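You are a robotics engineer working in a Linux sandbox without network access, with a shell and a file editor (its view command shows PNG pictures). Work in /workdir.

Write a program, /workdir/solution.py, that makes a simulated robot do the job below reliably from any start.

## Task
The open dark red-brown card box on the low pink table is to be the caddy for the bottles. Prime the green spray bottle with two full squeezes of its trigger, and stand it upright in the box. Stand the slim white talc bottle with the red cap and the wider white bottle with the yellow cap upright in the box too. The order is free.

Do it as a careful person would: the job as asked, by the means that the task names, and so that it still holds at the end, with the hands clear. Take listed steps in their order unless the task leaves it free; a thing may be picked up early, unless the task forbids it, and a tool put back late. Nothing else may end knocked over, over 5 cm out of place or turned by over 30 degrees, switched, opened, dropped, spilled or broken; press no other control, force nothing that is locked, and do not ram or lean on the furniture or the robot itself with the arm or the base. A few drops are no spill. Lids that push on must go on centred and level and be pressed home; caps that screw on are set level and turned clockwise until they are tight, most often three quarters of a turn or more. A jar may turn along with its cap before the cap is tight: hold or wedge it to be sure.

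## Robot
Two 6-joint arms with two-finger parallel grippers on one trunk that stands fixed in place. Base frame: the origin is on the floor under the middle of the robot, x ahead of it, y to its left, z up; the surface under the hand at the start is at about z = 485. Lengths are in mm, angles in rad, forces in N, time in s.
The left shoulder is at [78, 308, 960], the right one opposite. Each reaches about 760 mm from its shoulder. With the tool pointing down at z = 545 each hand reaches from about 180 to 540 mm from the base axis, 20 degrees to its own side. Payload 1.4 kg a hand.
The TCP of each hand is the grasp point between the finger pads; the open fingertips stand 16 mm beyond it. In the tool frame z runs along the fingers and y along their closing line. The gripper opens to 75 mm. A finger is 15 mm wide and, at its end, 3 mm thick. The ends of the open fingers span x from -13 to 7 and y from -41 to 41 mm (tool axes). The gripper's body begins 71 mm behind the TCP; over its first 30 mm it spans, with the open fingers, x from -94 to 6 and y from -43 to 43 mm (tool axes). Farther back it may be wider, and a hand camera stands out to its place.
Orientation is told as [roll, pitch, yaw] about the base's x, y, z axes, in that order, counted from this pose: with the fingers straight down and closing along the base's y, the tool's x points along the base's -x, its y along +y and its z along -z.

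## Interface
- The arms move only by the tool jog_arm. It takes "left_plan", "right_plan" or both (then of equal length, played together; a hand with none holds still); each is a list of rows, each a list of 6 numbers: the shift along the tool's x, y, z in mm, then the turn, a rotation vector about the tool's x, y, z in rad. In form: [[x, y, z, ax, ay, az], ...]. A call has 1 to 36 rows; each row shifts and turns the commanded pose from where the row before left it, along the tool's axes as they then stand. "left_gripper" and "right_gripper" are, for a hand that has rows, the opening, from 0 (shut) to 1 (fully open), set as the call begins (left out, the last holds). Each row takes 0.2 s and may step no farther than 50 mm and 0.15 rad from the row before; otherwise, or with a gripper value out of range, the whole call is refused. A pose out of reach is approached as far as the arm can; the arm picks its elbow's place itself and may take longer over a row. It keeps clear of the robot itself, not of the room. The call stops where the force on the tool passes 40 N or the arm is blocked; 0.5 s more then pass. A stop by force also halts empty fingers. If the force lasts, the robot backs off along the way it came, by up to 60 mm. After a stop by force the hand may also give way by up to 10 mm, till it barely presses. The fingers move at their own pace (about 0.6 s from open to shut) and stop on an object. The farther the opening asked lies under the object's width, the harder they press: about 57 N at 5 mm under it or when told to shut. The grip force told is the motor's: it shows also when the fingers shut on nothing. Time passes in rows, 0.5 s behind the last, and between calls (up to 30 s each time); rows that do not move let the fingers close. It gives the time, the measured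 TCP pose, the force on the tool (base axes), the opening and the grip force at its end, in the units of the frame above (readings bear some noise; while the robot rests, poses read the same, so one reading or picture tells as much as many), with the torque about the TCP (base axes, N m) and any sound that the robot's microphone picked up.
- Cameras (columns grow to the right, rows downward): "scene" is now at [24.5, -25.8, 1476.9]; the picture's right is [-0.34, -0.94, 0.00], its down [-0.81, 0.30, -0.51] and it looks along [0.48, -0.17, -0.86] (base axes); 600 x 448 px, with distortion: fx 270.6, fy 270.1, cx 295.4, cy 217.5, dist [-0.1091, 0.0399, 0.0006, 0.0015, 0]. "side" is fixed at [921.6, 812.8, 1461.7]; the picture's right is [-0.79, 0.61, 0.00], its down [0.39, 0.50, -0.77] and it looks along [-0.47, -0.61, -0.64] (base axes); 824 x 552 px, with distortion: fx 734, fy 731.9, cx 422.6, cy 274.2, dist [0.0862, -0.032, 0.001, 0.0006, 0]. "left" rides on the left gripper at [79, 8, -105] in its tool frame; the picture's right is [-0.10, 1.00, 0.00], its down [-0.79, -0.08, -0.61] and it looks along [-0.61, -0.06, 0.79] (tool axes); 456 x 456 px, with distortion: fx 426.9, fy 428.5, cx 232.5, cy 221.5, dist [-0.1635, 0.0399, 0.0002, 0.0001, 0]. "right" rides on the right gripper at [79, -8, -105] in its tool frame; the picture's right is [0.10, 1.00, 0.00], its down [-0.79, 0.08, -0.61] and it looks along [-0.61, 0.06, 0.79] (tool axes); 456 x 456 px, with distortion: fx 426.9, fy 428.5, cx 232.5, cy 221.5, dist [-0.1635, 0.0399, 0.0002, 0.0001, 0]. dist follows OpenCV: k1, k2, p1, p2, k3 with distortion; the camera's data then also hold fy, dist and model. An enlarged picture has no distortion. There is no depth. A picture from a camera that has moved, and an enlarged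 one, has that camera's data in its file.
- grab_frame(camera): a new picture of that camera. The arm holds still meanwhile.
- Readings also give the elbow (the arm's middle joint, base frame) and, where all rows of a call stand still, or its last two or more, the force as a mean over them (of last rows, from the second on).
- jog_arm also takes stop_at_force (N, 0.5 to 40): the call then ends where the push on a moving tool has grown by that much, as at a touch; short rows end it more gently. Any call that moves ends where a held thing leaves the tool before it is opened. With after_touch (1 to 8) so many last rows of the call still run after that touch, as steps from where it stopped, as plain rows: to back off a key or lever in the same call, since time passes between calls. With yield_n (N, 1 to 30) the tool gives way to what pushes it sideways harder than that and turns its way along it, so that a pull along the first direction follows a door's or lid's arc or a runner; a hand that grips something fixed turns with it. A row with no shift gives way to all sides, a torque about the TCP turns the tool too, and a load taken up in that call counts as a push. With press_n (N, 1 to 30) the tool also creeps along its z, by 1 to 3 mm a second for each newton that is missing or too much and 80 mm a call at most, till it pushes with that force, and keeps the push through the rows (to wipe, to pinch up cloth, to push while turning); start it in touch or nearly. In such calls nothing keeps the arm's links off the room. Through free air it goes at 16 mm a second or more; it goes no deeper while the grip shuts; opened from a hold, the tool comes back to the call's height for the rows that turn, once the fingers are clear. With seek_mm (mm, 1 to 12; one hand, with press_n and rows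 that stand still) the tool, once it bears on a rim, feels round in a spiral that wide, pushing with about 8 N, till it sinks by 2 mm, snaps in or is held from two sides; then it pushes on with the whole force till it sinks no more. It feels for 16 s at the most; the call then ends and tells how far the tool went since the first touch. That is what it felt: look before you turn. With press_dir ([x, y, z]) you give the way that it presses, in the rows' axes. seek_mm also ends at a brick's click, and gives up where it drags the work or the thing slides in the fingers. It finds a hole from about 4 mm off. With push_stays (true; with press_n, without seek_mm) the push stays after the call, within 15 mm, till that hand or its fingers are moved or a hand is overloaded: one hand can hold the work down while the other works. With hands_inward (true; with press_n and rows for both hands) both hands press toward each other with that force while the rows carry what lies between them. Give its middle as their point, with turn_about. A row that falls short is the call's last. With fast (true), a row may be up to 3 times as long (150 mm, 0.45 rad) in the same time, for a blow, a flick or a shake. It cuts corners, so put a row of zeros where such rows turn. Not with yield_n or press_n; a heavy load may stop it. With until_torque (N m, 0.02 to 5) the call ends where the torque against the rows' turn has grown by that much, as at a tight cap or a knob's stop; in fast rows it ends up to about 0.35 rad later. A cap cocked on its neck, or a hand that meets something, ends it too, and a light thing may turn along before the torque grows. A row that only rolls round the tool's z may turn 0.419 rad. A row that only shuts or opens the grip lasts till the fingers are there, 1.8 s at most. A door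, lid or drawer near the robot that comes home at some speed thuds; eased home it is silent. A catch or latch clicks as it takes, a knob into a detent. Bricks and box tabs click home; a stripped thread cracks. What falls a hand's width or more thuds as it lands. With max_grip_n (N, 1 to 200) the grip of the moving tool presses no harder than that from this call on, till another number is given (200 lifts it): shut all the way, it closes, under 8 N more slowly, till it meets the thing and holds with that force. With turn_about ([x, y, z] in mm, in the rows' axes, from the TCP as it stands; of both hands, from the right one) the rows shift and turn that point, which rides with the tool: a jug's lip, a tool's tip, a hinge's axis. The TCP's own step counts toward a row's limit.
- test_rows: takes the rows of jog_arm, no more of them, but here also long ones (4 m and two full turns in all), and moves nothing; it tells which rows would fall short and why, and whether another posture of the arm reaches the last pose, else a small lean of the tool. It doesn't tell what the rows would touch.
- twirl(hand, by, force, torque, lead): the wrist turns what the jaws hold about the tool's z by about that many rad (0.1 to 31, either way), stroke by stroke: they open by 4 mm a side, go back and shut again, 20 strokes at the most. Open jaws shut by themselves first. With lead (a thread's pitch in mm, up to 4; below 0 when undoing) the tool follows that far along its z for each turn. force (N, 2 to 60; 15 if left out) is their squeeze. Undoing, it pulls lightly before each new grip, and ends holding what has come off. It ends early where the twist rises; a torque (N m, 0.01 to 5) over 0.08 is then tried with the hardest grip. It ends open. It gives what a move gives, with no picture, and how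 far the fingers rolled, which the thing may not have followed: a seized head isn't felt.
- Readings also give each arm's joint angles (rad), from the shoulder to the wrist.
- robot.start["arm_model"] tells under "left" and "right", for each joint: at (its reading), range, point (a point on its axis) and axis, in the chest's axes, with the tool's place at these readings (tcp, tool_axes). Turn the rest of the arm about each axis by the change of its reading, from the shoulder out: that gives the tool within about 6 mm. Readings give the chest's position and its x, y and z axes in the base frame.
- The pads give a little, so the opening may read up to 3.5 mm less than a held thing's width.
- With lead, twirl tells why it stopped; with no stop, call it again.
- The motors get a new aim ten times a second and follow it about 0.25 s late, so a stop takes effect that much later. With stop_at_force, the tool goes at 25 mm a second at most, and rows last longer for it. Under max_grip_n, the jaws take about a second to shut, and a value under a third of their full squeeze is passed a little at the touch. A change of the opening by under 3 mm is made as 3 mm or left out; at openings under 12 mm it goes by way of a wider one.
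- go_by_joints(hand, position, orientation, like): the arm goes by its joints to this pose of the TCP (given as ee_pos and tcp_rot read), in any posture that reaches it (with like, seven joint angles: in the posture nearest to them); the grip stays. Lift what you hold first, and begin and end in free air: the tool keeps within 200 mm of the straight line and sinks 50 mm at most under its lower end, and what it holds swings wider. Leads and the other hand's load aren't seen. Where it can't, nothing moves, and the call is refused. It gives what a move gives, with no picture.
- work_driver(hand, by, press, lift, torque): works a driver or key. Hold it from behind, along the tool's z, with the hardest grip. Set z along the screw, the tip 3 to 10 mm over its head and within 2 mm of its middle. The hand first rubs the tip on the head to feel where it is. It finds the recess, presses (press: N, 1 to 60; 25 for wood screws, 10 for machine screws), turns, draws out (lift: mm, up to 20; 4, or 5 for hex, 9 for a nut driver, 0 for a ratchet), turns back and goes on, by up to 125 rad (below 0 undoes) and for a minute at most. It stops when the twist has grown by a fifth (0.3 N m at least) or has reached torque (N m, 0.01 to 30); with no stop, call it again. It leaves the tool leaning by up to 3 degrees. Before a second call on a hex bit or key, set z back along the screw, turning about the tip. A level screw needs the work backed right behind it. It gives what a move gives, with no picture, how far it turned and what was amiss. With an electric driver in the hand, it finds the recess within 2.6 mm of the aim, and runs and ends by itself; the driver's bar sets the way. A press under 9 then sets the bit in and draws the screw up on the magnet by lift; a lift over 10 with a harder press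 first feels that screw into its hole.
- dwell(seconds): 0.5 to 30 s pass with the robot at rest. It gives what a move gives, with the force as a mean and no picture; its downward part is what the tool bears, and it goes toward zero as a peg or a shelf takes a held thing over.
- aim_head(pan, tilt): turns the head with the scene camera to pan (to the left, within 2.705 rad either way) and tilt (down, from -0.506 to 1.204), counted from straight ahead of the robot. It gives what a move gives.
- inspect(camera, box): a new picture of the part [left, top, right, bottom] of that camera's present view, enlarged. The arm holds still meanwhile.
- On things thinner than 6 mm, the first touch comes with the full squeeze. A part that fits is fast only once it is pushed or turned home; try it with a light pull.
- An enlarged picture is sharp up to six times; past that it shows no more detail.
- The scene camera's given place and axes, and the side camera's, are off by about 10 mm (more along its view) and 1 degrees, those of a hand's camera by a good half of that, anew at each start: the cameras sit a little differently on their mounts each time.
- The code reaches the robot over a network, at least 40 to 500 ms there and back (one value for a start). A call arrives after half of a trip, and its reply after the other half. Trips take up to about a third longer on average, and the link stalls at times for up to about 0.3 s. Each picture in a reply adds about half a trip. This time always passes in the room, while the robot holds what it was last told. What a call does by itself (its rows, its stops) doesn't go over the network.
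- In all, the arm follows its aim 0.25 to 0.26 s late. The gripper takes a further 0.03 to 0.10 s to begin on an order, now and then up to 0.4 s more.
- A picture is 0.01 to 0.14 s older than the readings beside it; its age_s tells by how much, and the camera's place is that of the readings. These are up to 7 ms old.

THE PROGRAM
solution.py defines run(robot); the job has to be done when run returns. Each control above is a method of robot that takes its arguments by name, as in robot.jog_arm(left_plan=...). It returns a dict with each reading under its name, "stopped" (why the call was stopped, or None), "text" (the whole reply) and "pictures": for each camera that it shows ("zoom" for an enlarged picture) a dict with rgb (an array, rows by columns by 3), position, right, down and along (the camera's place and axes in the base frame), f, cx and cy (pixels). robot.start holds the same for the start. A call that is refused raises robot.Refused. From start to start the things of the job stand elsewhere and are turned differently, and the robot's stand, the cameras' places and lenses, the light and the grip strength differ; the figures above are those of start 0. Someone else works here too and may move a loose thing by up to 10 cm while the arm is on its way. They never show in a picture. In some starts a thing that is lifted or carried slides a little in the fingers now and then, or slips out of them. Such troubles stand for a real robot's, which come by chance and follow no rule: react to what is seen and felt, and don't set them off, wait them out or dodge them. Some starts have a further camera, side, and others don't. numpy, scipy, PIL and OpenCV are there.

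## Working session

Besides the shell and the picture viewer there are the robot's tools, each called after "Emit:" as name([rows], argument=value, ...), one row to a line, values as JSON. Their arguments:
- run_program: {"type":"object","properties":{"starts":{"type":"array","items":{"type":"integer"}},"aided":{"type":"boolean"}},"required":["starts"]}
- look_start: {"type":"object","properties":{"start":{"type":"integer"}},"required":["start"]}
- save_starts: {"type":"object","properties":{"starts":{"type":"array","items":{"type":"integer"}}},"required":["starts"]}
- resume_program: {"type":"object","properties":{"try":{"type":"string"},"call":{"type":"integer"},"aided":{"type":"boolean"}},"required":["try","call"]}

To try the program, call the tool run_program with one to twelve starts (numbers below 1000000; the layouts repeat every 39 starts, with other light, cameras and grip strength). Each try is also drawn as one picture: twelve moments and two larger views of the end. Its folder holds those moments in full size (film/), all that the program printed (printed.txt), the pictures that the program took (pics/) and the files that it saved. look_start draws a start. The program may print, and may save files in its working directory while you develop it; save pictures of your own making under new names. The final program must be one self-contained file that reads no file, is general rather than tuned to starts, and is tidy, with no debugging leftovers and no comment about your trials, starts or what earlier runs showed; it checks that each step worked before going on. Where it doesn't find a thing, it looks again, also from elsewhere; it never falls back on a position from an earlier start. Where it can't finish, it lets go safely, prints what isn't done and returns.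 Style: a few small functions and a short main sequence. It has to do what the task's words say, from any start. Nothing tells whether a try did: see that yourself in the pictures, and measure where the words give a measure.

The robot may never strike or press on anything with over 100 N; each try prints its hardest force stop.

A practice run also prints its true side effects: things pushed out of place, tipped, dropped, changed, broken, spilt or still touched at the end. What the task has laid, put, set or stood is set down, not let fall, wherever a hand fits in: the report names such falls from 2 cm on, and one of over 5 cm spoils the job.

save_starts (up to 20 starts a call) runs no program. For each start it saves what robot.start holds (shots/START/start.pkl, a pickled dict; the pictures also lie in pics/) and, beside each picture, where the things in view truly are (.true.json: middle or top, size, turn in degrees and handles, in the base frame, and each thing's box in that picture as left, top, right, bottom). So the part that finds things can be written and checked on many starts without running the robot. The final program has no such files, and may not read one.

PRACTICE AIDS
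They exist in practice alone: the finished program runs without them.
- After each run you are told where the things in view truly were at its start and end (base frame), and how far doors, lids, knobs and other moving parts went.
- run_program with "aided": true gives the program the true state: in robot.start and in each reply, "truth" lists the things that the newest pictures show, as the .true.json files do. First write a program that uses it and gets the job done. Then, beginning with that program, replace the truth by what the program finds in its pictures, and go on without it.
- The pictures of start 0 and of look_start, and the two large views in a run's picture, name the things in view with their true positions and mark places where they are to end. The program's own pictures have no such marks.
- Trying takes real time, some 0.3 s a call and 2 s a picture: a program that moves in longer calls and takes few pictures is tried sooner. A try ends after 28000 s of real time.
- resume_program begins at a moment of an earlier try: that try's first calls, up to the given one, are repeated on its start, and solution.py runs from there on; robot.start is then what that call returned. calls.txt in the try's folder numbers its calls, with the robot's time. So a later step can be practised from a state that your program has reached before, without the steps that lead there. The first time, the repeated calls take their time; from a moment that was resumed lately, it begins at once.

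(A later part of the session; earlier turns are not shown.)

Emit:
run_program(starts=[663,665,666,668,669,670,671,673,676,677,678,679])

```text
start 663: the program ran to its end; ended at 354 s after 197 calls; force stops 0; side effects: none; picture: runs/062_start663/film.png
truly, at the start (base frame, mm): water spray bottle trigger middle [376.0, 79.0, 665.0], turned to -0.0 degrees (shut 0.0, open 20.0); water spray bottle middle [407.0, 76.0, 597.0], turned -5.0 degrees; gift case top [483.0, -221.0, 489.0], turned -174.0 degrees; talc bottle middle [264.0, -60.0, 538.0], turned 51.0 degrees; micellar water bottle middle [339.0, -115.0, 551.0], turned 30.0 degrees; white silk posy middle [281.0, -320.0, 597.0], turned 45.0 degrees; lid middle [339.0, -115.0, 612.0], turned 30.0 degrees; keepsake box middle [483.0, -221.0, 510.0], turned -174.0 degrees; small vase middle [285.0, -323.0, 533.0], turned 45.0 degrees; talc bottle cap middle [264.0, -60.0, 585.0], turned 51.0 degrees; flask cap middle [93.0, -272.0, 703.0], turned 45.0 degrees; vacuum flask middle [93.0, -272.0, 596.0], turned 45.0 degrees; bubble tissue box middle [126.0, -493.0, 533.0], turned 42.0 degrees
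truly, at the end (base frame, mm): water spray bottle trigger middle [481.0, -260.0, 669.0], turned to -0.0 degrees (shut 0.0, open 20.0); water spray bottle middle [500.0, -236.0, 601.0], turned 51.0 degrees; gift case top [483.0, -221.0, 489.0], turned -174.0 degrees; talc bottle middle [445.0, -277.0, 542.0], turned -133.0 degrees; micellar water bottle middle [448.0, -183.0, 555.0], turned 15.0 degrees; white silk posy middle [281.0, -320.0, 597.0], turned 45.0 degrees; flask cap middle [93.0, -272.0, 703.0], turned 45.0 degrees; talc bottle cap middle [445.0, -277.0, 589.0], turned -133.0 degrees; lid middle [448.0, -183.0, 616.0], turned 15.0 degrees; small vase middle [285.0, -323.0, 533.0], turned 45.0 degrees; bubble tissue box middle [126.0, -493.0, 533.0], turned 42.0 degrees; vacuum flask middle [93.0, -272.0, 596.0], turned 45.0 degrees
truly, parts that move: water spray bottle trigger turns from 0 (shut) to 20 (open) degrees: -0 at the start, -0 to 20 on the way, -0 at the end

start 665: the program ran to its end; ended at 467 s after 226 calls; force stops 0; side effects: none; picture: runs/062_start665/film.png
truly, at the start (base frame, mm): water spray bottle trigger middle [427.0, 119.0, 665.0], turned to -0.0 degrees (shut 0.0, open 20.0); water spray bottle middle [414.0, 146.0, 597.0], turned 116.0 degrees; gift case top [559.0, -125.0, 489.0], turned 48.0 degrees; talc bottle middle [263.0, -98.0, 538.0], turned -71.0 degrees; micellar water bottle middle [393.0, 24.0, 551.0], turned 41.0 degrees; lid middle [393.0, 24.0, 612.0], turned 41.0 degrees; white silk posy middle [292.0, -308.0, 597.0], turned 45.0 degrees; talc bottle cap middle [263.0, -98.0, 585.0], turned -71.0 degrees; flask cap middle [104.0, -261.0, 703.0], turned 45.0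 degrees; small vase middle [296.0, -312.0, 533.0], turned 45.0 degrees; keepsake box middle [559.0, -125.0, 510.0], turned 48.0 degrees; vacuum flask middle [104.0, -261.0, 596.0], turned 45.0 degrees
truly, at the end (base frame, mm): water spray bottle trigger middle [627.0, -140.0, 669.0], turned to -0.0 degrees (shut 0.0, open 20.0); water spray bottle middle [605.0, -120.0, 601.0], turned 138.0 degrees; gift case top [560.0, -125.0, 489.0], turned 48.0 degrees; talc bottle middle [575.0, -184.0, 542.0], turned 131.0 degrees; micellar water bottle middle [510.0, -120.0, 555.0], turned -25.0 degrees; white silk posy middle [292.0, -308.0, 597.0], turned 45.0 degrees; flask cap middle [104.0, -261.0, 703.0], turned 45.0 degrees; small vase middle [296.0, -312.0, 533.0], turned 45.0 degrees; vacuum flask middle [104.0, -261.0, 596.0], turned 45.0 degrees; bubble tissue box middle [138.0, -482.0, 533.0], turned 42.0 degrees
truly, parts that move: water spray bottle trigger turns from 0 (shut) to 20 (open) degrees: -0 at the start, -0 to 20 on the way, -0 at the end

start 666: the program ran to its end; ended at 414 s after 223 calls; force stops 0; side effects: none; picture: runs/062_start666/film.png
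truly, at the start (base frame, mm): water spray bottle trigger middle [462.0, 196.0, 665.0], turned to -0.0 degrees (shut 0.0, open 20.0); water spray bottle middle [434.0, 184.0, 597.0], turned -156.0 degrees; gift case top [566.0, -176.0, 489.0], turned 64.0 degrees; talc bottle middle [272.0, -114.0, 538.0], turned 50.0 degrees; micellar water bottle middle [412.0, -18.0, 551.0], turned 121.0 degrees; white silk posy middle [298.0, -303.0, 597.0], turned 45.0 degrees; lid middle [412.0, -18.0, 612.0], turned 121.0 degrees; talc bottle cap middle [272.0, -114.0, 585.0], turned 50.0 degrees; flask cap middle [110.0, -255.0, 703.0], turned 45.0 degrees; small vase middle [302.0, -306.0, 533.0], turned 45.0 degrees; vacuum flask middle [110.0, -255.0, 596.0], turned 45.0 degrees; keepsake box middle [566.0, -176.0, 510.0], turned 64.0 degrees
truly, at the end (base frame, mm): water spray bottle trigger middle [642.0, -160.0, 669.0], turned to -0.0 degrees (shut 0.0, open 20.0); water spray bottle middle [613.0, -171.0, 601.0], turned -161.0 degrees; gift case top [567.0, -176.0, 489.0], turned 64.0 degrees; talc bottle middle [550.0, -125.0, 542.0], turned 111.0 degrees; micellar water bottle middle [522.0, -190.0, 555.0], turned 115.0 degrees; white silk posy middle [298.0, -303.0, 597.0], turned 45.0 degrees; flask cap middle [110.0, -255.0, 703.0], turned 45.0 degrees; small vase middle [302.0, -306.0, 533.0], turned 45.0 degrees; bubble tissue box middle [143.0, -476.0, 533.0], turned 42.0 degrees; lid middle [522.0, -190.0, 616.0], turned 115.0 degrees; vacuum flask middle [110.0, -255.0, 596.0], turned 45.0 degrees
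truly, parts that move: water spray bottle trigger turns from 0 (shut) to 20 (open) degrees: -0 at the start, -0 to 20 on the way, -0 at the end
Trouble: the left arm was stopped: stopped in row 2 (left hand): the held thing left the tool; the commanded pose is now the measured one

start 668: the program ran to its end; ended at 466 s after 269 calls; force stops 0; side effects: none; picture: runs/062_start668/film.png
truly, at the start (base frame, mm): water spray bottle trigger middle [491.0, 107.0, 665.0], turned to -0.0 degrees (shut 0.0, open 20.0); water spray bottle middle [517.0, 123.0, 597.0], turned 31.0 degrees; gift case top [581.0, -81.0, 489.0], turned -143.0 degrees; talc bottle middle [423.0, -24.0, 538.0], turned -64.0 degrees; micellar water bottle middle [363.0, 51.0, 551.0], turned -68.0 degrees; white silk posy middle [396.0, -255.0, 597.0], turned 45.0 degrees; flask cap middle [208.0, -208.0, 703.0], turned 45.0 degrees; talc bottle cap middle [423.0, -24.0, 585.0], turned -64.0 degrees; lid middle [363.0, 51.0, 612.0], turned -68.0 degrees; vacuum flask middle [208.0, -208.0, 596.0], turned 45.0 degrees; small vase middle [400.0, -259.0, 533.0], turned 45.0 degrees; keepsake box middle [581.0, -81.0, 510.0], turned -143.0 degrees; bubble tissue box middle [242.0, -429.0, 533.0], turned 42.0 degrees
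truly, at the end (base frame, mm): water spray bottle trigger middle [568.0, -14.0, 669.0], turned to -0.0 degrees (shut 0.0, open 20.0); water spray bottle middle [586.0, -39.0, 601.0], turned -52.0 degrees; gift case top [581.0, -82.0, 489.0], turned -143.0 degrees; talc bottle middle [575.0, -156.0, 542.0], turned -94.0 degrees; micellar water bottle middle [531.0, -68.0, 555.0], turned -73.0 degrees; flask cap middle [208.0, -208.0, 703.0], turned 45.0 degrees; white silk posy middle [396.0, -255.0, 597.0], turned 45.0 degrees; bubble tissue box middle [242.0, -429.0, 533.0], turned 42.0 degrees; vacuum flask middle [208.0, -208.0, 596.0], turned 45.0 degrees; small vase middle [400.0, -259.0, 533.0], turned 45.0 degrees
truly, parts that move: water spray bottle trigger turns from 0 (shut) to 20 (open) degrees: -0 at the start, -0 to 20 on the way, -0 at the end

start 669: the program ran to its end; ended at 615 s after 280 calls; force stops 0; side effects: none; picture: runs/062_start669/film.png
truly, at the start (base frame, mm): water spray bottle trigger middle [437.0, -64.0, 665.0], turned to -0.0 degrees (shut 0.0, open 20.0); water spray bottle middle [456.0, -40.0, 597.0], turned 51.0 degrees; gift case top [610.0, -216.0, 489.0], turned -131.0 degrees; talc bottle middle [266.0, -171.0, 538.0], turned -113.0 degrees; micellar water bottle middle [337.0, -83.0, 551.0], turned 163.0 degrees; white silk posy middle [303.0, -368.0, 597.0], turned 45.0 degrees; flask cap middle [115.0, -321.0, 703.0], turned 45.0 degrees; lid middle [337.0, -83.0, 612.0], turned 163.0 degrees; talc bottle cap middle [266.0, -171.0, 585.0], turned -113.0 degrees; small vase middle [307.0, -372.0, 533.0], turned 45.0 degrees; vacuum flask middle [115.0, -321.0, 596.0], turned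 45.0 degrees; bubble tissue box middle [148.0, -542.0, 533.0], turned 42.0 degrees; keepsake box middle [610.0, -216.0, 510.0], turned -131.0 degrees
truly, at the end (base frame, mm): water spray bottle trigger middle [616.0, -211.0, 669.0], turned to -0.0 degrees (shut 0.0, open 20.0); water spray bottle middle [645.0, -221.0, 601.0], turned -19.0 degrees; gift case top [610.0, -216.0, 489.0], turned -131.0 degrees; talc bottle middle [632.0, -277.0, 542.0], turned -135.0 degrees; micellar water bottle middle [557.0, -217.0, 555.0], turned -157.0 degrees; white silk posy middle [303.0, -368.0, 597.0], turned 45.0 degrees; flask cap middle [115.0, -321.0, 703.0], turned 45.0 degrees; small vase middle [307.0, -372.0, 533.0], turned 45.0 degrees; vacuum flask middle [115.0, -321.0, 596.0], turned 45.0 degrees; lid middle [557.0, -217.0, 616.0], turned -157.0 degrees; bubble tissue box middle [148.0, -542.0, 533.0], turned 42.0 degrees
truly, parts that move: water spray bottle trigger turns from 0 (shut) to 20 (open) degrees: -0 at the start, -0 to 20 on the way, -0 at the end
Trouble: the right arm was stopped: stopped in row 8 (right hand): the held thing left the tool; the commanded pose is now the measured one

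start 670: the program ran to its end; ended at 359 s after 197 calls; force stops 0; side effects: none; picture: runs/062_start670/film.png
truly, at the start (base frame, mm): water spray bottle trigger middle [661.0, 111.0, 665.0], turned to -0.0 degrees (shut 0.0, open 20.0); water spray bottle middle [644.0, 137.0, 597.0], turned 123.0 degrees; gift case top [566.0, -157.0, 489.0], turned -151.0 degrees; talc bottle middle [467.0, -30.0, 538.0], turned 159.0 degrees; micellar water bottle middle [388.0, -49.0, 551.0], turned -42.0 degrees; white silk posy middle [411.0, -271.0, 597.0], turned 45.0 degrees; flask cap middle [223.0, -223.0, 703.0], turned 45.0 degrees; lid middle [388.0, -49.0, 612.0], turned -42.0 degrees; talc bottle cap middle [467.0, -30.0, 585.0], turned 159.0 degrees; small vase middle [416.0, -274.0, 533.0], turned 45.0 degrees; vacuum flask middle [223.0, -223.0, 596.0], turned 45.0 degrees; keepsake box middle [566.0, -157.0, 510.0], turned -151.0 degrees; bubble tissue box middle [257.0, -444.0, 533.0], turned 42.0 degrees
truly, at the end (base frame, mm): water spray bottle trigger middle [594.0, -142.0, 669.0], turned to -0.0 degrees (shut 0.0, open 20.0); water spray bottle middle [578.0, -116.0, 601.0], turned 120.0 degrees; gift case top [566.0, -157.0, 489.0], turned -151.0 degrees; talc bottle middle [556.0, -224.0, 542.0], turned 69.0 degrees; micellar water bottle middle [520.0, -143.0, 555.0], turned -76.0 degrees; flask cap middle [223.0, -223.0, 703.0], turned 45.0 degrees; white silk posy middle [411.0, -271.0, 597.0], turned 45.0 degrees; bubble tissue box middle [257.0, -444.0, 533.0], turned 42.0 degrees; vacuum flask middle [223.0, -223.0, 596.0], turned 45.0 degrees; small vase middle [416.0, -274.0, 533.0], turned 45.0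 degrees
truly, parts that move: water spray bottle trigger turns from 0 (shut) to 20 (open) degrees: -0 at the start, -0 to 20 on the way, -0 at the end; desk lamp switch slides from 0 (shut) to 2 (open) mm: -0 at the start, -0 to -0 on the way, -0 at the end

start 671: the program ran to its end; ended at 523 s after 288 calls; force stops 0; side effects: none; picture: runs/062_start671/film.png
truly, at the start (base frame, mm): water spray bottle trigger middle [581.0, 154.0, 665.0], turned to -0.0 degrees (shut 0.0, open 20.0); water spray bottle middle [600.0, 129.0, 597.0], turned -54.0 degrees; gift case top [678.0, -83.0, 489.0], turned -77.0 degrees; talc bottle middle [307.0, -122.0, 538.0], turned -21.0 degrees; micellar water bottle middle [535.0, 33.0, 551.0], turned 176.0 degrees; flask cap middle [218.0, -147.0, 703.0], turned 45.0 degrees; white silk posy middle [406.0, -195.0, 597.0], turned 45.0 degrees; talc bottle cap middle [307.0, -122.0, 585.0], turned -21.0 degrees; vacuum flask middle [218.0, -147.0, 596.0], turned 45.0 degrees; lid middle [535.0, 33.0, 612.0], turned 176.0 degrees; small vase middle [410.0, -198.0, 533.0], turned 45.0 degrees; bubble tissue box middle [252.0, -368.0, 533.0], turned 42.0 degrees
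truly, at the end (base frame, mm): water spray bottle trigger middle [669.0, -57.0, 669.0], turned to -0.0 degrees (shut 0.0, open 20.0); water spray bottle middle [699.0, -62.0, 601.0], turned -9.0 degrees; gift case top [678.0, -83.0, 489.0], turned -77.0 degrees; talc bottle middle [632.0, -54.0, 542.0], turned 51.0 degrees; micellar water bottle middle [662.0, -130.0, 555.0], turned 141.0 degrees; white silk posy middle [406.0, -195.0, 597.0], turned 45.0 degrees; flask cap middle [218.0, -147.0, 703.0], turned 45.0 degrees; bubble tissue box middle [252.0, -368.0, 533.0], turned 42.0 degrees; vacuum flask middle [218.0, -147.0, 596.0], turned 45.0 degrees; small vase middle [410.0, -198.0, 533.0], turned 45.0 degrees
truly, parts that move: water spray bottle trigger turns from 0 (shut) to 20 (open) degrees: -0 at the start, -0 to 20 on the way, -0 at the end; desk lamp switch slides from 0 (shut) to 2 (open) mm: -0 at the start, -0 to -0 on the way, -0 at the end

start 673: the program ran to its end; ended at 361 s after 193 calls; force stops 0; side effects: none; picture: runs/062_start673/film.png
truly, at the start (base frame, mm): water spray bottle trigger middle [629.0, 131.0, 665.0], turned to -0.0 degrees (shut 0.0, open 20.0); water spray bottle middle [621.0, 161.0, 597.0], turned 105.0 degrees; gift case top [600.0, -23.0, 489.0], turned -44.0 degrees; talc bottle middle [450.0, -44.0, 538.0], turned 118.0 degrees; micellar water bottle middle [433.0, 110.0, 551.0], turned -178.0 degrees; flask cap middle [287.0, -149.0, 703.0], turned 45.0 degrees; lid middle [433.0, 110.0, 612.0], turned -178.0 degrees; white silk posy middle [475.0, -196.0, 597.0], turned 45.0 degrees; talc bottle cap middle [450.0, -44.0, 585.0], turned 118.0 degrees; vacuum flask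 middle [287.0, -149.0, 596.0], turned 45.0 degrees; small vase middle [479.0, -200.0, 533.0], turned 45.0 degrees; keepsake box middle [600.0, -23.0, 510.0], turned -44.0 degrees; bubble tissue box middle [321.0, -369.0, 533.0], turned 42.0 degrees
truly, at the end (base frame, mm): water spray bottle trigger middle [581.0, -84.0, 669.0], turned to -0.0 degrees (shut 0.0, open 20.0); water spray bottle middle [604.0, -64.0, 601.0], turned 41.0 degrees; gift case top [600.0, -23.0, 489.0], turned -44.0 degrees; talc bottle middle [546.0, -37.0, 542.0], turned 103.0 degrees; micellar water bottle middle [605.0, 24.0, 555.0], turned 115.0 degrees; flask cap middle [287.0, -149.0, 703.0], turned 45.0 degrees; white silk posy middle [475.0, -196.0, 597.0], turned 45.0 degrees; bubble tissue box middle [321.0, -369.0, 533.0], turned 42.0 degrees; vacuum flask middle [287.0, -149.0, 596.0], turned 45.0 degrees
truly, parts that move: water spray bottle trigger turns from 0 (shut) to 20 (open) degrees: -0 at the start, -0 to 20 on the way, -0 at the end

start 676: the program ran to its end; ended at 423 s after 240 calls; force stops 0; side effects: none; picture: runs/062_start676/film.png
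truly, at the start (base frame, mm): water spray bottle trigger middle [600.0, 97.0, 665.0], turned to -0.0 degrees (shut 0.0, open 20.0); water spray bottle middle [572.0, 86.0, 597.0], turned -159.0 degrees; gift case top [631.0, -93.0, 489.0], turned 68.0 degrees; talc bottle middle [276.0, -2.0, 538.0], turned -134.0 degrees; micellar water bottle middle [306.0, 74.0, 551.0], turned -62.0 degrees; white silk posy middle [314.0, -244.0, 597.0], turned 45.0 degrees; flask cap middle [126.0, -197.0, 703.0], turned 45.0 degrees; lid middle [306.0, 74.0, 612.0], turned -62.0 degrees; talc bottle cap middle [276.0, -2.0, 585.0], turned -134.0 degrees; small vase middle [318.0, -248.0, 533.0], turned 45.0 degrees; vacuum flask middle [126.0, -197.0, 596.0], turned 45.0 degrees; keepsake box middle [631.0, -93.0, 510.0], turned 68.0 degrees; bubble tissue box middle [160.0, -417.0, 533.0], turned 42.0 degrees
truly, at the end (base frame, mm): water spray bottle trigger middle [705.0, -78.0, 669.0], turned to -0.0 degrees (shut 0.0, open 20.0); water spray bottle middle [675.0, -79.0, 601.0], turned -178.0 degrees; gift case top [631.0, -93.0, 489.0], turned 68.0 degrees; talc bottle middle [609.0, -37.0, 542.0], turned 100.0 degrees; micellar water bottle middle [590.0, -111.0, 555.0], turned -148.0 degrees; white silk posy middle [314.0, -244.0, 597.0], turned 45.0 degrees; flask cap middle [126.0, -197.0, 703.0], turned 45.0 degrees; bubble tissue box middle [160.0, -417.0, 533.0], turned 42.0 degrees; small vase middle [318.0, -248.0, 533.0], turned 45.0 degrees
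truly, parts that move: water spray bottle trigger turns from 0 (shut) to 20 (open) degrees: -0 at the start, -0 to 20 on the way, -0 at the end; desk lamp switch slides from 0 (shut) to 2 (open) mm: -0 at the start, -0 to -0 on the way, -0 at the end

start 677: the program ran to its end; ended at 468 s after 268 calls; force stops 0; side effects: none; picture: runs/062_start677/film.png
truly, at the start (base frame, mm): water spray bottle trigger middle [522.0, 54.0, 665.0], turned to -0.0 degrees (shut 0.0, open 20.0); water spray bottle middle [496.0, 37.0, 597.0], turned -147.0 degrees; gift case top [585.0, -114.0, 489.0], turned -92.0 degrees; talc bottle middle [382.0, -146.0, 538.0], turned -161.0 degrees; micellar water bottle middle [397.0, -4.0, 551.0], turned 16.0 degrees; white silk posy middle [317.0, -283.0, 597.0], turned 45.0 degrees; talc bottle cap middle [382.0, -146.0, 585.0], turned -161.0 degrees; small vase middle [322.0, -286.0, 533.0], turned 45.0 degrees; flask cap middle [129.0, -235.0, 703.0], turned 45.0 degrees; lid middle [397.0, -4.0, 612.0], turned 16.0 degrees; vacuum flask middle [129.0, -235.0, 596.0], turned 45.0 degrees; keepsake box middle [585.0, -114.0, 510.0], turned -92.0 degrees; bubble tissue box middle [163.0, -456.0, 533.0], turned 42.0 degrees
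truly, at the end (base frame, mm): water spray bottle trigger middle [646.0, -76.0, 669.0], turned to -0.0 degrees (shut 0.0, open 20.0); water spray bottle middle [624.0, -97.0, 601.0], turned -135.0 degrees; gift case top [585.0, -114.0, 489.0], turned -92.0 degrees; talc bottle middle [542.0, -73.0, 542.0], turned -82.0 degrees; micellar water bottle middle [548.0, -146.0, 555.0], turned -36.0 degrees; white silk posy middle [317.0, -283.0, 597.0], turned 45.0 degrees; flask cap middle [129.0, -235.0, 703.0], turned 45.0 degrees; bubble tissue box middle [163.0, -456.0, 533.0], turned 42.0 degrees; small vase middle [322.0, -286.0, 533.0], turned 45.0 degrees; vacuum flask middle [129.0, -235.0, 596.0], turned 45.0 degrees
truly, parts that move: water spray bottle trigger turns from 0 (shut) to 20 (open) degrees: -0 at the start, -0 to 20 on the way, -0 at the end
Trouble: the left arm was stopped: stopped in row 7 (left hand): the held thing left the tool; the commanded pose is now the measured one

start 678: the program ran to its end; ended at 463 s after 232 calls; force stops 0; side effects: none; picture: runs/062_start678/film.png
truly, at the start (base frame, mm): water spray bottle trigger middle [389.0, 152.0, 665.0], turned to -0.0 degrees (shut 0.0, open 20.0); water spray bottle middle [365.0, 134.0, 597.0], turned -143.0 degrees; gift case top [571.0, 48.0, 489.0], turned 16.0 degrees; talc bottle middle [387.0, -159.0, 538.0], turned -75.0 degrees; micellar water bottle middle [322.0, -92.0, 551.0], turned 19.0 degrees; lid middle [322.0, -92.0, 612.0], turned 19.0 degrees; talc bottle cap middle [387.0, -159.0, 585.0], turned -75.0 degrees; white silk posy middle [525.0, -247.0, 597.0], turned 90.0 degrees; flask cap middle [358.0, -346.0, 703.0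], turned 90.0 degrees; vacuum flask middle [358.0, -346.0, 596.0], turned 90.0 degrees; small vase middle [530.0, -246.0, 533.0], turned 90.0 degrees; keepsake box middle [571.0, 48.0, 510.0], turned 16.0 degrees
truly, at the end (base frame, mm): water spray bottle trigger middle [634.0, 20.0, 669.0], turned to -0.0 degrees (shut 0.0, open 20.0); water spray bottle middle [607.0, 36.0, 601.0], turned 150.0 degrees; gift case top [571.0, 48.0, 489.0], turned 16.0 degrees; talc bottle middle [554.0, -9.0, 542.0], turned -19.0 degrees; micellar water bottle middle [530.0, 79.0, 555.0], turned 102.0 degrees; flask cap middle [358.0, -346.0, 703.0], turned 90.0 degrees; vacuum flask middle [358.0, -346.0, 596.0], turned 90.0 degrees; soft handbag middle [531.0, 700.0, 823.0]; white silk posy middle [525.0, -247.0, 597.0], turned 90.0 degrees; pink shoulder strap middle [612.0, 698.0, 782.0]; bubble tissue box middle [538.0, -478.0, 533.0], turned 87.0 degrees
truly, parts that move: water spray bottle trigger turns from 0 (shut) to 20 (open) degrees: -0 at the start, -0 to 20 on the way, -0 at the end; black compact lid turns from 0 (shut) to 120 (open) degrees: -0 at the start, -0 to -0 on the way, -0 at the end

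start 679: the program ran to its end; ended at 433 s after 239 calls; force stops 0; side effects: none; picture: runs/062_start679/film.png
truly, at the start (base frame, mm): water spray bottle trigger middle [338.0, 84.0, 665.0], turned to -0.0 degrees (shut 0.0, open 20.0); water spray bottle middle [368.0, 80.0, 597.0], turned -8.0 degrees; gift case top [543.0, -192.0, 489.0], turned -130.0 degrees; talc bottle middle [248.0, -182.0, 538.0], turned -132.0 degrees; micellar water bottle middle [445.0, -6.0, 551.0], turned -102.0 degrees; white silk posy middle [314.0, -287.0, 597.0], turned 45.0 degrees; lid middle [445.0, -6.0, 612.0], turned -102.0 degrees; talc bottle cap middle [248.0, -182.0, 585.0], turned -132.0 degrees; flask cap middle [126.0, -239.0, 703.0], turned 45.0 degrees; small vase middle [318.0, -290.0, 533.0], turned 45.0 degrees; vacuum flask middle [126.0, -239.0, 596.0], turned 45.0 degrees; keepsake box middle [543.0, -192.0, 510.0], turned -130.0 degrees; bubble tissue box middle [160.0, -460.0, 533.0], turned 42.0 degrees
truly, at the end (base frame, mm): water spray bottle trigger middle [611.0, -177.0, 669.0], turned to -0.0 degrees (shut 0.0, open 20.0); water spray bottle middle [584.0, -192.0, 601.0], turned -152.0 degrees; gift case top [543.0, -192.0, 489.0], turned -130.0 degrees; talc bottle middle [537.0, -141.0, 542.0], turned -57.0 degrees; micellar water bottle middle [491.0, -193.0, 555.0], turned 131.0 degrees; white silk posy middle [314.0, -287.0, 597.0], turned 45.0 degrees; flask cap middle [126.0, -239.0, 703.0], turned 45.0 degrees; lid middle [491.0, -193.0, 616.0], turned 131.0 degrees; small vase middle [318.0, -290.0, 533.0], turned 45.0 degrees; bubble tissue box middle [160.0, -460.0, 533.0], turned 42.0 degrees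; vacuum flask middle [126.0, -239.0, 596.0], turned 45.0 degrees
truly, parts that move: water spray bottle trigger turns from 0 (shut) to 20 (open) degrees: -0 at the start, -0 to 20 on the way, -0 at the end
```

Emit:
run_program(starts=[680,684,685,686,687,688,691,694,695,696,697,698])

```text
start 680: the program ran to its end; ended at 544 s after 239 calls; force stops 0; side effects: none; picture: runs/063_start680/film.png
truly, at the start (base frame, mm): water spray bottle trigger middle [624.0, 86.0, 665.0], turned to -0.0 degrees (shut 0.0, open 20.0); water spray bottle middle [634.0, 57.0, 597.0], turned -70.0 degrees; gift case top [680.0, -151.0, 489.0], turned -43.0 degrees; talc bottle middle [438.0, -49.0, 538.0], turned 55.0 degrees; micellar water bottle middle [400.0, 18.0, 551.0], turned -42.0 degrees; white silk posy middle [419.0, -279.0, 597.0], turned 45.0 degrees; flask cap middle [231.0, -231.0, 703.0], turned 45.0 degrees; lid middle [400.0, 18.0, 612.0], turned -42.0 degrees; small vase middle [424.0, -282.0, 533.0], turned 45.0 degrees; talc bottle cap middle [438.0, -49.0, 585.0], turned 55.0 degrees; vacuum flask middle [231.0, -231.0, 596.0], turned 45.0 degrees; bubble tissue box middle [265.0, -452.0, 533.0], turned 42.0 degrees; keepsake box middle [680.0, -151.0, 510.0], turned -43.0 degrees
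truly, at the end (base frame, mm): water spray bottle trigger middle [723.0, -118.0, 669.0], turned to -0.0 degrees (shut 0.0, open 20.0); water spray bottle middle [694.0, -109.0, 601.0], turned 162.0 degrees; gift case top [680.0, -151.0, 489.0], turned -43.0 degrees; talc bottle middle [636.0, -154.0, 542.0], turned 77.0 degrees; micellar water bottle middle [685.0, -195.0, 555.0], turned -103.0 degrees; flask cap middle [231.0, -231.0, 703.0], turned 45.0 degrees; white silk posy middle [419.0, -279.0, 597.0], turned 45.0 degrees; bubble tissue box middle [265.0, -452.0, 533.0], turned 42.0 degrees; vacuum flask middle [231.0, -231.0, 596.0], turned 45.0 degrees; small vase middle [424.0, -282.0, 533.0], turned 45.0 degrees
truly, parts that move: water spray bottle trigger turns from 0 (shut) to 20 (open) degrees: -0 at the start, -0 to 20 on the way, -0 at the end; desk lamp switch slides from 0 (shut) to 2 (open) mm: -0 at the start, -0 to -0 on the way, -0 at the end
Trouble: the talc bottle isn't where it was

start 684: the program ran to its end; ended at 393 s after 206 calls; force stops 0; side effects: none; picture: runs/063_start684/film.png
truly, at the start (base frame, mm): water spray bottle trigger middle [414.0, 153.0, 665.0], turned to -0.0 degrees (shut 0.0, open 20.0); water spray bottle middle [430.0, 127.0, 597.0], turned -58.0 degrees; gift case top [568.0, -110.0, 489.0], turned 127.0 degrees; talc bottle middle [301.0, -66.0, 538.0], turned 64.0 degrees; micellar water bottle middle [402.0, -69.0, 551.0], turned 128.0 degrees; white silk posy middle [347.0, -253.0, 597.0], turned 45.0 degrees; flask cap middle [159.0, -206.0, 703.0], turned 45.0 degrees; lid middle [402.0, -69.0, 612.0], turned 128.0 degrees; talc bottle cap middle [301.0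, -66.0, 585.0], turned 64.0 degrees; small vase middle [351.0, -257.0, 533.0], turned 45.0 degrees; vacuum flask middle [159.0, -206.0, 596.0], turned 45.0 degrees; bubble tissue box middle [193.0, -426.0, 533.0], turned 42.0 degrees; keepsake box middle [568.0, -110.0, 510.0], turned 127.0 degrees
truly, at the end (base frame, mm): water spray bottle trigger middle [622.0, -114.0, 669.0], turned to -0.0 degrees (shut 0.0, open 20.0); water spray bottle middle [595.0, -100.0, 601.0], turned 151.0 degrees; gift case top [568.0, -110.0, 489.0], turned 127.0 degrees; talc bottle middle [558.0, -176.0, 542.0], turned 61.0 degrees; micellar water bottle middle [518.0, -108.0, 555.0], turned 103.0 degrees; white silk posy middle [347.0, -253.0, 597.0], turned 45.0 degrees; flask cap middle [159.0, -206.0, 703.0], turned 45.0 degrees; bubble tissue box middle [193.0, -426.0, 533.0], turned 42.0 degrees; vacuum flask middle [159.0, -206.0, 596.0], turned 45.0 degrees; small vase middle [351.0, -257.0, 533.0], turned 45.0 degrees
truly, parts that move: water spray bottle trigger turns from 0 (shut) to 20 (open) degrees: -0 at the start, -0 to 20 on the way, -0 at the end

start 685: the program ran to its end; ended at 504 s after 275 calls; force stops 0; side effects: none; picture: runs/063_start685/film.png
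truly, at the start (base frame, mm): water spray bottle trigger middle [581.0, 115.0, 665.0], turned to -0.0 degrees (shut 0.0, open 20.0); water spray bottle middle [608.0, 130.0, 597.0], turned 29.0 degrees; gift case top [661.0, -67.0, 489.0], turned -82.0 degrees; talc bottle middle [440.0, 7.0, 538.0], turned 73.0 degrees; micellar water bottle middle [506.0, 70.0, 551.0], turned 35.0 degrees; flask cap middle [296.0, -140.0, 703.0], turned 45.0 degrees; white silk posy middle [484.0, -187.0, 597.0], turned 45.0 degrees; vacuum flask middle [296.0, -140.0, 596.0], turned 45.0 degrees; lid middle [506.0, 70.0, 612.0], turned 35.0 degrees; talc bottle cap middle [440.0, 7.0, 585.0], turned 73.0 degrees; small vase middle [488.0, -191.0, 533.0], turned 45.0 degrees; bubble tissue box middle [330.0, -361.0, 533.0], turned 42.0 degrees; keepsake box middle [661.0, -67.0, 510.0], turned -82.0 degrees
truly, at the end (base frame, mm): water spray bottle trigger middle [644.0, -42.0, 669.0], turned to -0.0 degrees (shut 0.0, open 20.0); water spray bottle middle [673.0, -49.0, 601.0], turned -15.0 degrees; gift case top [661.0, -67.0, 489.0], turned -82.0 degrees; talc bottle middle [615.0, -27.0, 542.0], turned 95.0 degrees; micellar water bottle middle [630.0, -105.0, 555.0], turned -16.0 degrees; flask cap middle [296.0, -140.0, 703.0], turned 45.0 degrees; bubble tissue box middle [330.0, -361.0, 533.0], turned 42.0 degrees; white silk posy middle [484.0, -187.0, 597.0], turned 45.0 degrees; vacuum flask middle [296.0, -140.0, 596.0], turned 45.0 degrees
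truly, parts that move: water spray bottle trigger turns from 0 (shut) to 20 (open) degrees: -0 at the start, -0 to 20 on the way, -0 at the end; desk lamp switch slides from 0 (shut) to 2 (open) mm: -0 at the start, -0 to -0 on the way, -0 at the end

start 686: the program ran to its end; ended at 431 s after 198 calls; force stops 0; side effects: none; picture: runs/063_start686/film.png
truly, at the start (base frame, mm): water spray bottle trigger middle [405.0, 165.0, 665.0], turned to -0.0 degrees (shut 0.0, open 20.0); water spray bottle middle [428.0, 144.0, 597.0], turned -43.0 degrees; gift case top [529.0, -280.0, 489.0], turned -87.0 degrees; talc bottle middle [301.0, -125.0, 538.0], turned 140.0 degrees; micellar water bottle middle [309.0, -12.0, 551.0], turned -141.0 degrees; lid middle [309.0, -12.0, 612.0], turned -141.0 degrees; white silk posy middle [263.0, -337.0, 597.0], turned 45.0 degrees; talc bottle cap middle [301.0, -125.0, 585.0], turned 140.0 degrees; flask cap middle [75.0, -290.0, 703.0], turned 45.0 degrees; small vase middle [267.0, -341.0, 533.0], turned 45.0 degrees; vacuum flask middle [75.0, -290.0, 596.0], turned 45.0 degrees; keepsake box middle [529.0, -280.0, 510.0], turned -87.0 degrees
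truly, at the end (base frame, mm): water spray bottle trigger middle [566.0, -312.0, 669.0], turned to -0.0 degrees (shut 0.0, open 20.0); water spray bottle middle [552.0, -285.0, 601.0], turned 118.0 degrees; gift case top [529.0, -280.0, 489.0], turned -87.0 degrees; talc bottle middle [479.0, -327.0, 542.0], turned -57.0 degrees; micellar water bottle middle [485.0, -249.0, 555.0], turned 162.0 degrees; white silk posy middle [263.0, -337.0, 597.0], turned 45.0 degrees; flask cap middle [75.0, -290.0, 703.0], turned 45.0 degrees; talc bottle cap middle [479.0, -327.0, 589.0], turned -57.0 degrees; lid middle [485.0, -249.0, 616.0], turned 162.0 degrees; small vase middle [267.0, -341.0, 533.0], turned 45.0 degrees; vacuum flask middle [75.0, -290.0, 596.0], turned 45.0 degrees
truly, parts that move: water spray bottle trigger turns from 0 (shut) to 20 (open) degrees: -0 at the start, -0 to 20 on the way, -0 at the end

start 687: the program ran to its end; ended at 413 s after 224 calls; force stops 0; side effects: none; picture: runs/063_start687/film.png
truly, at the start (base frame, mm): water spray bottle trigger middle [599.0, 180.0, 665.0], turned to -0.0 degrees (shut 0.0, open 20.0); water spray bottle middle [571.0, 192.0, 597.0], turned 156.0 degrees; gift case top [606.0, -117.0, 489.0], turned 176.0 degrees; talc bottle middle [301.0, 66.0, 538.0], turned -39.0 degrees; micellar water bottle middle [425.0, -63.0, 551.0], turned -169.0 degrees; white silk posy middle [361.0, -240.0, 597.0], turned 45.0 degrees; flask cap middle [172.0, -192.0, 703.0], turned 45.0 degrees; lid middle [425.0, -63.0, 612.0], turned -169.0 degrees; small vase middle [365.0, -243.0, 533.0], turned 45.0 degrees; vacuum flask middle [172.0, -192.0, 596.0], turned 45.0 degrees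; talc bottle cap middle [301.0, 66.0, 585.0], turned -39.0 degrees; bubble tissue box middle [206.0, -413.0, 533.0], turned 42.0 degrees; keepsake box middle [606.0, -117.0, 510.0], turned 176.0 degrees
truly, at the end (base frame, mm): water spray bottle trigger middle [656.0, -82.0, 669.0], turned to -0.0 degrees (shut 0.0, open 20.0); water spray bottle middle [632.0, -101.0, 601.0], turned -141.0 degrees; gift case top [606.0, -117.0, 489.0], turned 176.0 degrees; talc bottle middle [572.0, -62.0, 542.0], turned -162.0 degrees; micellar water bottle middle [569.0, -155.0, 555.0], turned -173.0 degrees; white silk posy middle [361.0, -240.0, 597.0], turned 45.0 degrees; flask cap middle [172.0, -192.0, 703.0], turned 45.0 degrees; bubble tissue box middle [206.0, -413.0, 533.0], turned 42.0 degrees; small vase middle [365.0, -243.0, 533.0], turned 45.0 degrees; vacuum flask middle [172.0, -192.0, 596.0], turned 45.0 degrees
truly, parts that move: water spray bottle trigger turns from 0 (shut) to 20 (open) degrees: -0 at the start, -0 to 20 on the way, -0 at the end

start 688: the program ran to its end; ended at 487 s after 262 calls; force stops 0; side effects: none; picture: runs/063_start688/film.png
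truly, at the start (base frame, mm): water spray bottle trigger middle [448.0, 186.0, 665.0], turned to -0.0 degrees (shut 0.0, open 20.0); water spray bottle middle [474.0, 203.0, 597.0], turned 32.0 degrees; gift case top [643.0, -23.0, 489.0], turned 86.0 degrees; talc bottle middle [231.0, -23.0, 538.0], turned 66.0 degrees; micellar water bottle middle [395.0, 49.0, 551.0], turned 16.0 degrees; white silk posy middle [417.0, -183.0, 597.0], turned 45.0 degrees; flask cap middle [229.0, -136.0, 703.0], turned 45.0 degrees; lid middle [395.0, 49.0, 612.0], turned 16.0 degrees; vacuum flask middle [229.0, -136.0, 596.0], turned 45.0 degrees; talc bottle cap middle [231.0, -23.0, 585.0], turned 66.0 degrees; small vase middle [421.0, -187.0, 533.0], turned 45.0 degrees; bubble tissue box middle [263.0, -356.0, 533.0], turned 42.0 degrees; keepsake box middle [643.0, -23.0, 510.0], turned 86.0 degrees
truly, at the end (base frame, mm): water spray bottle trigger middle [625.0, -36.0, 669.0], turned to -0.0 degrees (shut 0.0, open 20.0); water spray bottle middle [655.0, -37.0, 601.0], turned -4.0 degrees; gift case top [643.0, -23.0, 489.0], turned 86.0 degrees; talc bottle middle [602.0, -71.0, 542.0], turned 156.0 degrees; micellar water bottle middle [605.0, 13.0, 555.0], turned 52.0 degrees; flask cap middle [229.0, -136.0, 703.0], turned 45.0 degrees; white silk posy middle [417.0, -183.0, 597.0], turned 45.0 degrees; bubble tissue box middle [263.0, -356.0, 533.0], turned 42.0 degrees; vacuum flask middle [229.0, -136.0, 596.0], turned 45.0 degrees
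truly, parts that move: water spray bottle trigger turns from 0 (shut) to 20 (open) degrees: -0 at the start, -0 to 20 on the way, -0 at the end

start 691: the program ran to its end; ended at 440 s after 246 calls; force stops 0; side effects: none; picture: runs/063_start691/film.png
truly, at the start (base frame, mm): water spray bottle trigger middle [558.0, 237.0, 665.0], turned to -0.0 degrees (shut 0.0, open 20.0); water spray bottle middle [582.0, 218.0, 597.0], turned -38.0 degrees; gift case top [644.0, 18.0, 489.0], turned 97.0 degrees; talc bottle middle [284.0, -67.0, 538.0], turned 56.0 degrees; micellar water bottle middle [366.0, 34.0, 551.0], turned 24.0 degrees; white silk posy middle [418.0, -253.0, 597.0], turned 45.0 degrees; flask cap middle [230.0, -206.0, 703.0], turned 45.0 degrees; talc bottle cap middle [284.0, -67.0, 585.0], turned 56.0 degrees; lid middle [366.0, 34.0, 612.0], turned 24.0 degrees; vacuum flask middle [230.0, -206.0, 596.0], turned 45.0 degrees; small vase middle [422.0, -257.0, 533.0], turned 45.0 degrees; bubble tissue box middle [264.0, -426.0, 533.0], turned 42.0 degrees; keepsake box middle [644.0, 18.0, 510.0], turned 97.0 degrees
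truly, at the end (base frame, mm): water spray bottle trigger middle [628.0, 45.0, 669.0], turned to -0.0 degrees (shut 0.0, open 20.0); water spray bottle middle [652.0, 26.0, 601.0], turned -38.0 degrees; gift case top [644.0, 18.0, 489.0], turned 97.0 degrees; talc bottle middle [598.0, 52.0, 542.0], turned 153.0 degrees; micellar water bottle middle [611.0, -25.0, 555.0], turned 95.0 degrees; flask cap middle [230.0, -206.0, 703.0], turned 45.0 degrees; white silk posy middle [418.0, -253.0, 597.0], turned 45.0 degrees; bubble tissue box middle [264.0, -426.0, 533.0], turned 42.0 degrees; vacuum flask middle [230.0, -206.0, 596.0], turned 45.0 degrees; small vase middle [422.0, -257.0, 533.0], turned 45.0 degrees
truly, parts that move: water spray bottle trigger turns from 0 (shut) to 20 (open) degrees: -0 at the start, -0 to 20 on the way, -0 at the end

start 694: the program ran to its end; ended at 492 s after 246 calls; force stops 0; side effects: none; picture: runs/063_start694/film.png
truly, at the start (base frame, mm): water spray bottle trigger middle [622.0, 71.0, 665.0], turned to -0.0 degrees (shut 0.0, open 20.0); water spray bottle middle [624.0, 102.0, 597.0], turned 86.0 degrees; gift case top [626.0, -185.0, 489.0], turned -100.0 degrees; talc bottle middle [245.0, -134.0, 538.0], turned 58.0 degrees; micellar water bottle middle [341.0, 41.0, 551.0], turned 82.0 degrees; white silk posy middle [392.0, -251.0, 597.0], turned 45.0 degrees; small vase middle [396.0, -255.0, 533.0], turned 45.0 degrees; flask cap middle [204.0, -204.0, 703.0], turned 45.0 degrees; talc bottle cap middle [245.0, -134.0, 585.0], turned 58.0 degrees; vacuum flask middle [204.0, -204.0, 596.0], turned 45.0 degrees; keepsake box middle [626.0, -185.0, 510.0], turned -100.0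 degrees; bubble tissue box middle [237.0, -424.0, 533.0], turned 42.0 degrees; lid middle [341.0, 41.0, 612.0], turned 82.0 degrees
truly, at the end (base frame, mm): water spray bottle trigger middle [619.0, -193.0, 669.0], turned to -0.0 degrees (shut 0.0, open 20.0); water spray bottle middle [644.0, -209.0, 601.0], turned -33.0 degrees; gift case top [626.0, -185.0, 489.0], turned -100.0 degrees; talc bottle middle [576.0, -218.0, 542.0], turned 174.0 degrees; micellar water bottle middle [594.0, -141.0, 555.0], turned -20.0 degrees; white silk posy middle [392.0, -251.0, 597.0], turned 45.0 degrees; flask cap middle [204.0, -204.0, 703.0], turned 45.0 degrees; bubble tissue box middle [237.0, -424.0, 533.0], turned 42.0 degrees; small vase middle [396.0, -255.0, 533.0], turned 45.0 degrees; vacuum flask middle [204.0, -204.0, 596.0], turned 45.0 degrees; talc bottle cap middle [576.0, -218.0, 589.0], turned 174.0 degrees
truly, parts that move: water spray bottle trigger turns from 0 (shut) to 20 (open) degrees: -0 at the start, -0 to 20 on the way, -0 at the end

start 695: the program ran to its end; ended at 614 s after 266 calls; force stops 0; side effects: none; picture: runs/063_start695/film.png
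truly, at the start (base frame, mm): water spray bottle trigger middle [662.0, 26.0, 665.0], turned to -0.0 degrees (shut 0.0, open 20.0); water spray bottle middle [662.0, 56.0, 597.0], turned 90.0 degrees; gift case top [657.0, -183.0, 489.0], turned -37.0 degrees; talc bottle middle [298.0, -30.0, 538.0], turned 178.0 degrees; micellar water bottle middle [477.0, 68.0, 551.0], turned 39.0 degrees; flask cap middle [226.0, -210.0, 703.0], turned 45.0 degrees; lid middle [477.0, 68.0, 612.0], turned 39.0 degrees; white silk posy middle [414.0, -258.0, 597.0], turned 45.0 degrees; talc bottle cap middle [298.0, -30.0, 585.0], turned 178.0 degrees; vacuum flask middle [226.0, -210.0, 596.0], turned 45.0 degrees; small vase middle [418.0, -261.0, 533.0], turned 45.0 degrees; bubble tissue box middle [259.0, -431.0, 533.0], turned 42.0 degrees; keepsake box middle [657.0, -183.0, 510.0], turned -37.0 degrees
truly, at the end (base frame, mm): water spray bottle trigger middle [641.0, -132.0, 669.0], turned to -0.0 degrees (shut 0.0, open 20.0); water spray bottle middle [666.0, -150.0, 601.0], turned -36.0 degrees; gift case top [657.0, -183.0, 489.0], turned -37.0 degrees; talc bottle middle [602.0, -201.0, 542.0], turned -179.0 degrees; micellar water bottle middle [667.0, -232.0, 555.0], turned -43.0 degrees; flask cap middle [226.0, -210.0, 703.0], turned 45.0 degrees; white silk posy middle [414.0, -258.0, 597.0], turned 45.0 degrees; bubble tissue box middle [259.0, -431.0, 533.0], turned 42.0 degrees; vacuum flask middle [226.0, -210.0, 596.0], turned 45.0 degrees; small vase middle [418.0, -261.0, 533.0], turned 45.0 degrees
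truly, parts that move: water spray bottle trigger turns from 0 (shut) to 20 (open) degrees: -0 at the start, -0 to 20 on the way, -0 at the end
Trouble: the right arm was stopped: stopped in row 11 (right hand): the arm was blocked; the commanded pose is now the measured one

start 696: the program ran to its end; ended at 414 s after 242 calls; force stops 0; side effects: none; picture: runs/063_start696/film.png
truly, at the start (base frame, mm): water spray bottle trigger middle [434.0, 11.0, 665.0], turned to -0.0 degrees (shut 0.0, open 20.0); water spray bottle middle [423.0, 40.0, 597.0], turned 113.0 degrees; gift case top [499.0, -225.0, 489.0], turned -102.0 degrees; talc bottle middle [238.0, -179.0, 538.0], turned -37.0 degrees; micellar water bottle middle [305.0, -104.0, 551.0], turned 65.0 degrees; white silk posy middle [290.0, -310.0, 597.0], turned 45.0 degrees; lid middle [305.0, -104.0, 612.0], turned 65.0 degrees; talc bottle cap middle [238.0, -179.0, 585.0], turned -37.0 degrees; flask cap middle [102.0, -263.0, 703.0], turned 45.0 degrees; small vase middle [294.0, -314.0, 533.0], turned 45.0 degrees; vacuum flask middle [102.0, -263.0, 596.0], turned 45.0 degrees; keepsake box middle [499.0, -225.0, 510.0], turned -102.0 degrees; bubble tissue box middle [136.0, -484.0, 533.0], turned 42.0 degrees
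truly, at the end (base frame, mm): water spray bottle trigger middle [531.0, -204.0, 669.0], turned to -0.0 degrees (shut 0.0, open 20.0); water spray bottle middle [525.0, -234.0, 601.0], turned -102.0 degrees; gift case top [499.0, -225.0, 489.0], turned -102.0 degrees; talc bottle middle [477.0, -184.0, 542.0], turned 25.0 degrees; micellar water bottle middle [452.0, -251.0, 555.0], turned -7.0 degrees; white silk posy middle [290.0, -310.0, 597.0], turned 45.0 degrees; flask cap middle [102.0, -263.0, 703.0], turned 45.0 degrees; lid middle [452.0, -251.0, 616.0], turned -7.0 degrees; small vase middle [294.0, -314.0, 533.0], turned 45.0 degrees; vacuum flask middle [102.0, -263.0, 596.0], turned 45.0 degrees; talc bottle cap middle [477.0, -184.0, 589.0], turned 25.0 degrees; bubble tissue box middle [136.0, -484.0, 533.0], turned 42.0 degrees
truly, parts that move: water spray bottle trigger turns from 0 (shut) to 20 (open) degrees: -0 at the start, -0 to 20 on the way, -0 at the end

start 697: the program ran to its end; ended at 403 s after 201 calls; force stops 0; side effects: none; picture: runs/063_start697/film.png
truly, at the start (base frame, mm): water spray bottle trigger middle [602.0, 56.0, 665.0], turned to -0.0 degrees (shut 0.0, open 20.0); water spray bottle middle [602.0, 87.0, 597.0], turned 90.0 degrees; gift case top [626.0, -200.0, 489.0], turned 169.0 degrees; talc bottle middle [305.0, -113.0, 538.0], turned -72.0 degrees; micellar water bottle middle [376.0, 58.0, 551.0], turned -51.0 degrees; flask cap middle [217.0, -219.0, 703.0], turned 45.0 degrees; white silk posy middle [405.0, -266.0, 597.0], turned 45.0 degrees; lid middle [376.0, 58.0, 612.0], turned -51.0 degrees; talc bottle cap middle [305.0, -113.0, 585.0], turned -72.0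 degrees; vacuum flask middle [217.0, -219.0, 596.0], turned 45.0 degrees; small vase middle [409.0, -269.0, 533.0], turned 45.0 degrees; bubble tissue box middle [251.0, -439.0, 533.0], turned 42.0 degrees; keepsake box middle [626.0, -200.0, 510.0], turned 169.0 degrees
truly, at the end (base frame, mm): water spray bottle trigger middle [619.0, -175.0, 669.0], turned to -0.0 degrees (shut 0.0, open 20.0); water spray bottle middle [645.0, -192.0, 601.0], turned -33.0 degrees; gift case top [627.0, -200.0, 489.0], turned 169.0 degrees; talc bottle middle [604.0, -145.0, 542.0], turned -44.0 degrees; micellar water bottle middle [589.0, -232.0, 555.0], turned -147.0 degrees; flask cap middle [217.0, -219.0, 703.0], turned 45.0 degrees; white silk posy middle [405.0, -266.0, 597.0], turned 45.0 degrees; bubble tissue box middle [251.0, -439.0, 533.0], turned 42.0 degrees; vacuum flask middle [217.0, -219.0, 596.0], turned 45.0 degrees; small vase middle [409.0, -269.0, 533.0], turned 45.0 degrees; lid middle [589.0, -232.0, 616.0], turned -147.0 degrees
truly, parts that move: water spray bottle trigger turns from 0 (shut) to 20 (open) degrees: -0 at the start, -0 to 20 on the way, -0 at the end

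start 698: the program ran to its end; ended at 475 s after 267 calls; force stops 0; side effects: none; picture: runs/063_start698/film.png
truly, at the start (base frame, mm): water spray bottle trigger middle [603.0, 70.0, 665.0], turned to -0.0 degrees (shut 0.0, open 20.0); water spray bottle middle [573.0, 64.0, 597.0], turned -168.0 degrees; gift case top [606.0, -159.0, 489.0], turned 167.0 degrees; talc bottle middle [300.0, -175.0, 538.0], turned 132.0 degrees; micellar water bottle middle [412.0, -120.0, 551.0], turned -37.0 degrees; lid middle [412.0, -120.0, 612.0], turned -37.0 degrees; talc bottle cap middle [300.0, -175.0, 585.0], turned 132.0 degrees; white silk posy middle [312.0, -359.0, 597.0], turned 45.0 degrees; flask cap middle [124.0, -312.0, 703.0], turned 45.0 degrees; vacuum flask middle [124.0, -312.0, 596.0], turned 45.0 degrees; small vase middle [316.0, -363.0, 533.0], turned 45.0 degrees; keepsake box middle [606.0, -159.0, 510.0], turned 167.0 degrees
truly, at the end (base frame, mm): water spray bottle trigger middle [658.0, -127.0, 669.0], turned to -0.0 degrees (shut 0.0, open 20.0); water spray bottle middle [628.0, -133.0, 601.0], turned -167.0 degrees; gift case top [606.0, -159.0, 489.0], turned 167.0 degrees; talc bottle middle [582.0, -98.0, 542.0], turned -165.0 degrees; micellar water bottle middle [568.0, -195.0, 555.0], turned -9.0 degrees; white silk posy middle [312.0, -359.0, 597.0], turned 45.0 degrees; flask cap middle [124.0, -312.0, 703.0], turned 45.0 degrees; small vase middle [316.0, -363.0, 533.0], turned 45.0 degrees; vacuum flask middle [124.0, -312.0, 596.0], turned 45.0 degrees; lid middle [568.0, -195.0, 616.0], turned -9.0 degrees; bubble tissue box middle [158.0, -532.0, 533.0], turned 42.0 degrees
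truly, parts that move: water spray bottle trigger turns from 0 (shut) to 20 (open) degrees: -0 at the start, -0 to 20 on the way, -0 at the end
Trouble: the left arm was stopped: stopped in row 8 (left hand): the held thing left the tool; the commanded pose is now the measured one
```

```bash
cd /workdir && grep -n -B6 -A10 dwell runs/063_start695/calls.txt | cut -d- -f2- | paste - - - - - - | cut -c1-200; ls runs/063_start695/film; cat runs/063_start695/printed.txt
```

```text
185 426.6 s jog_arm	186 427.9 s jog_arm	187 430.7 s jog_arm	188 433.2 s jog_arm	189 436.2 s jog_arm	190 439.9 s jog_arm
191:191 442.4 s dwell	192 444.8 s jog_arm	193 449.2 s jog_arm	194 453.0 s jog_arm	195 453.6 s grab_frame	196 462.7 s jog_arm
197 464.3 s jog_arm	198 466.1 s jog_arm	199 467.6 s jog_arm	200 469.4 s jog_arm	201 471.3 s jog_arm	
00_0s.png
01_28s.png
02_48s.png
03_115s.png
04_139s.png
05_178s.png
06_223s.png
07_283s.png
08_337s.png
09_421s.png
10_494s.png
11_614s.png
Trouble: the right arm was stopped: stopped in row 11 (right hand): the arm was blocked; the commanded pose is now the measured one
```

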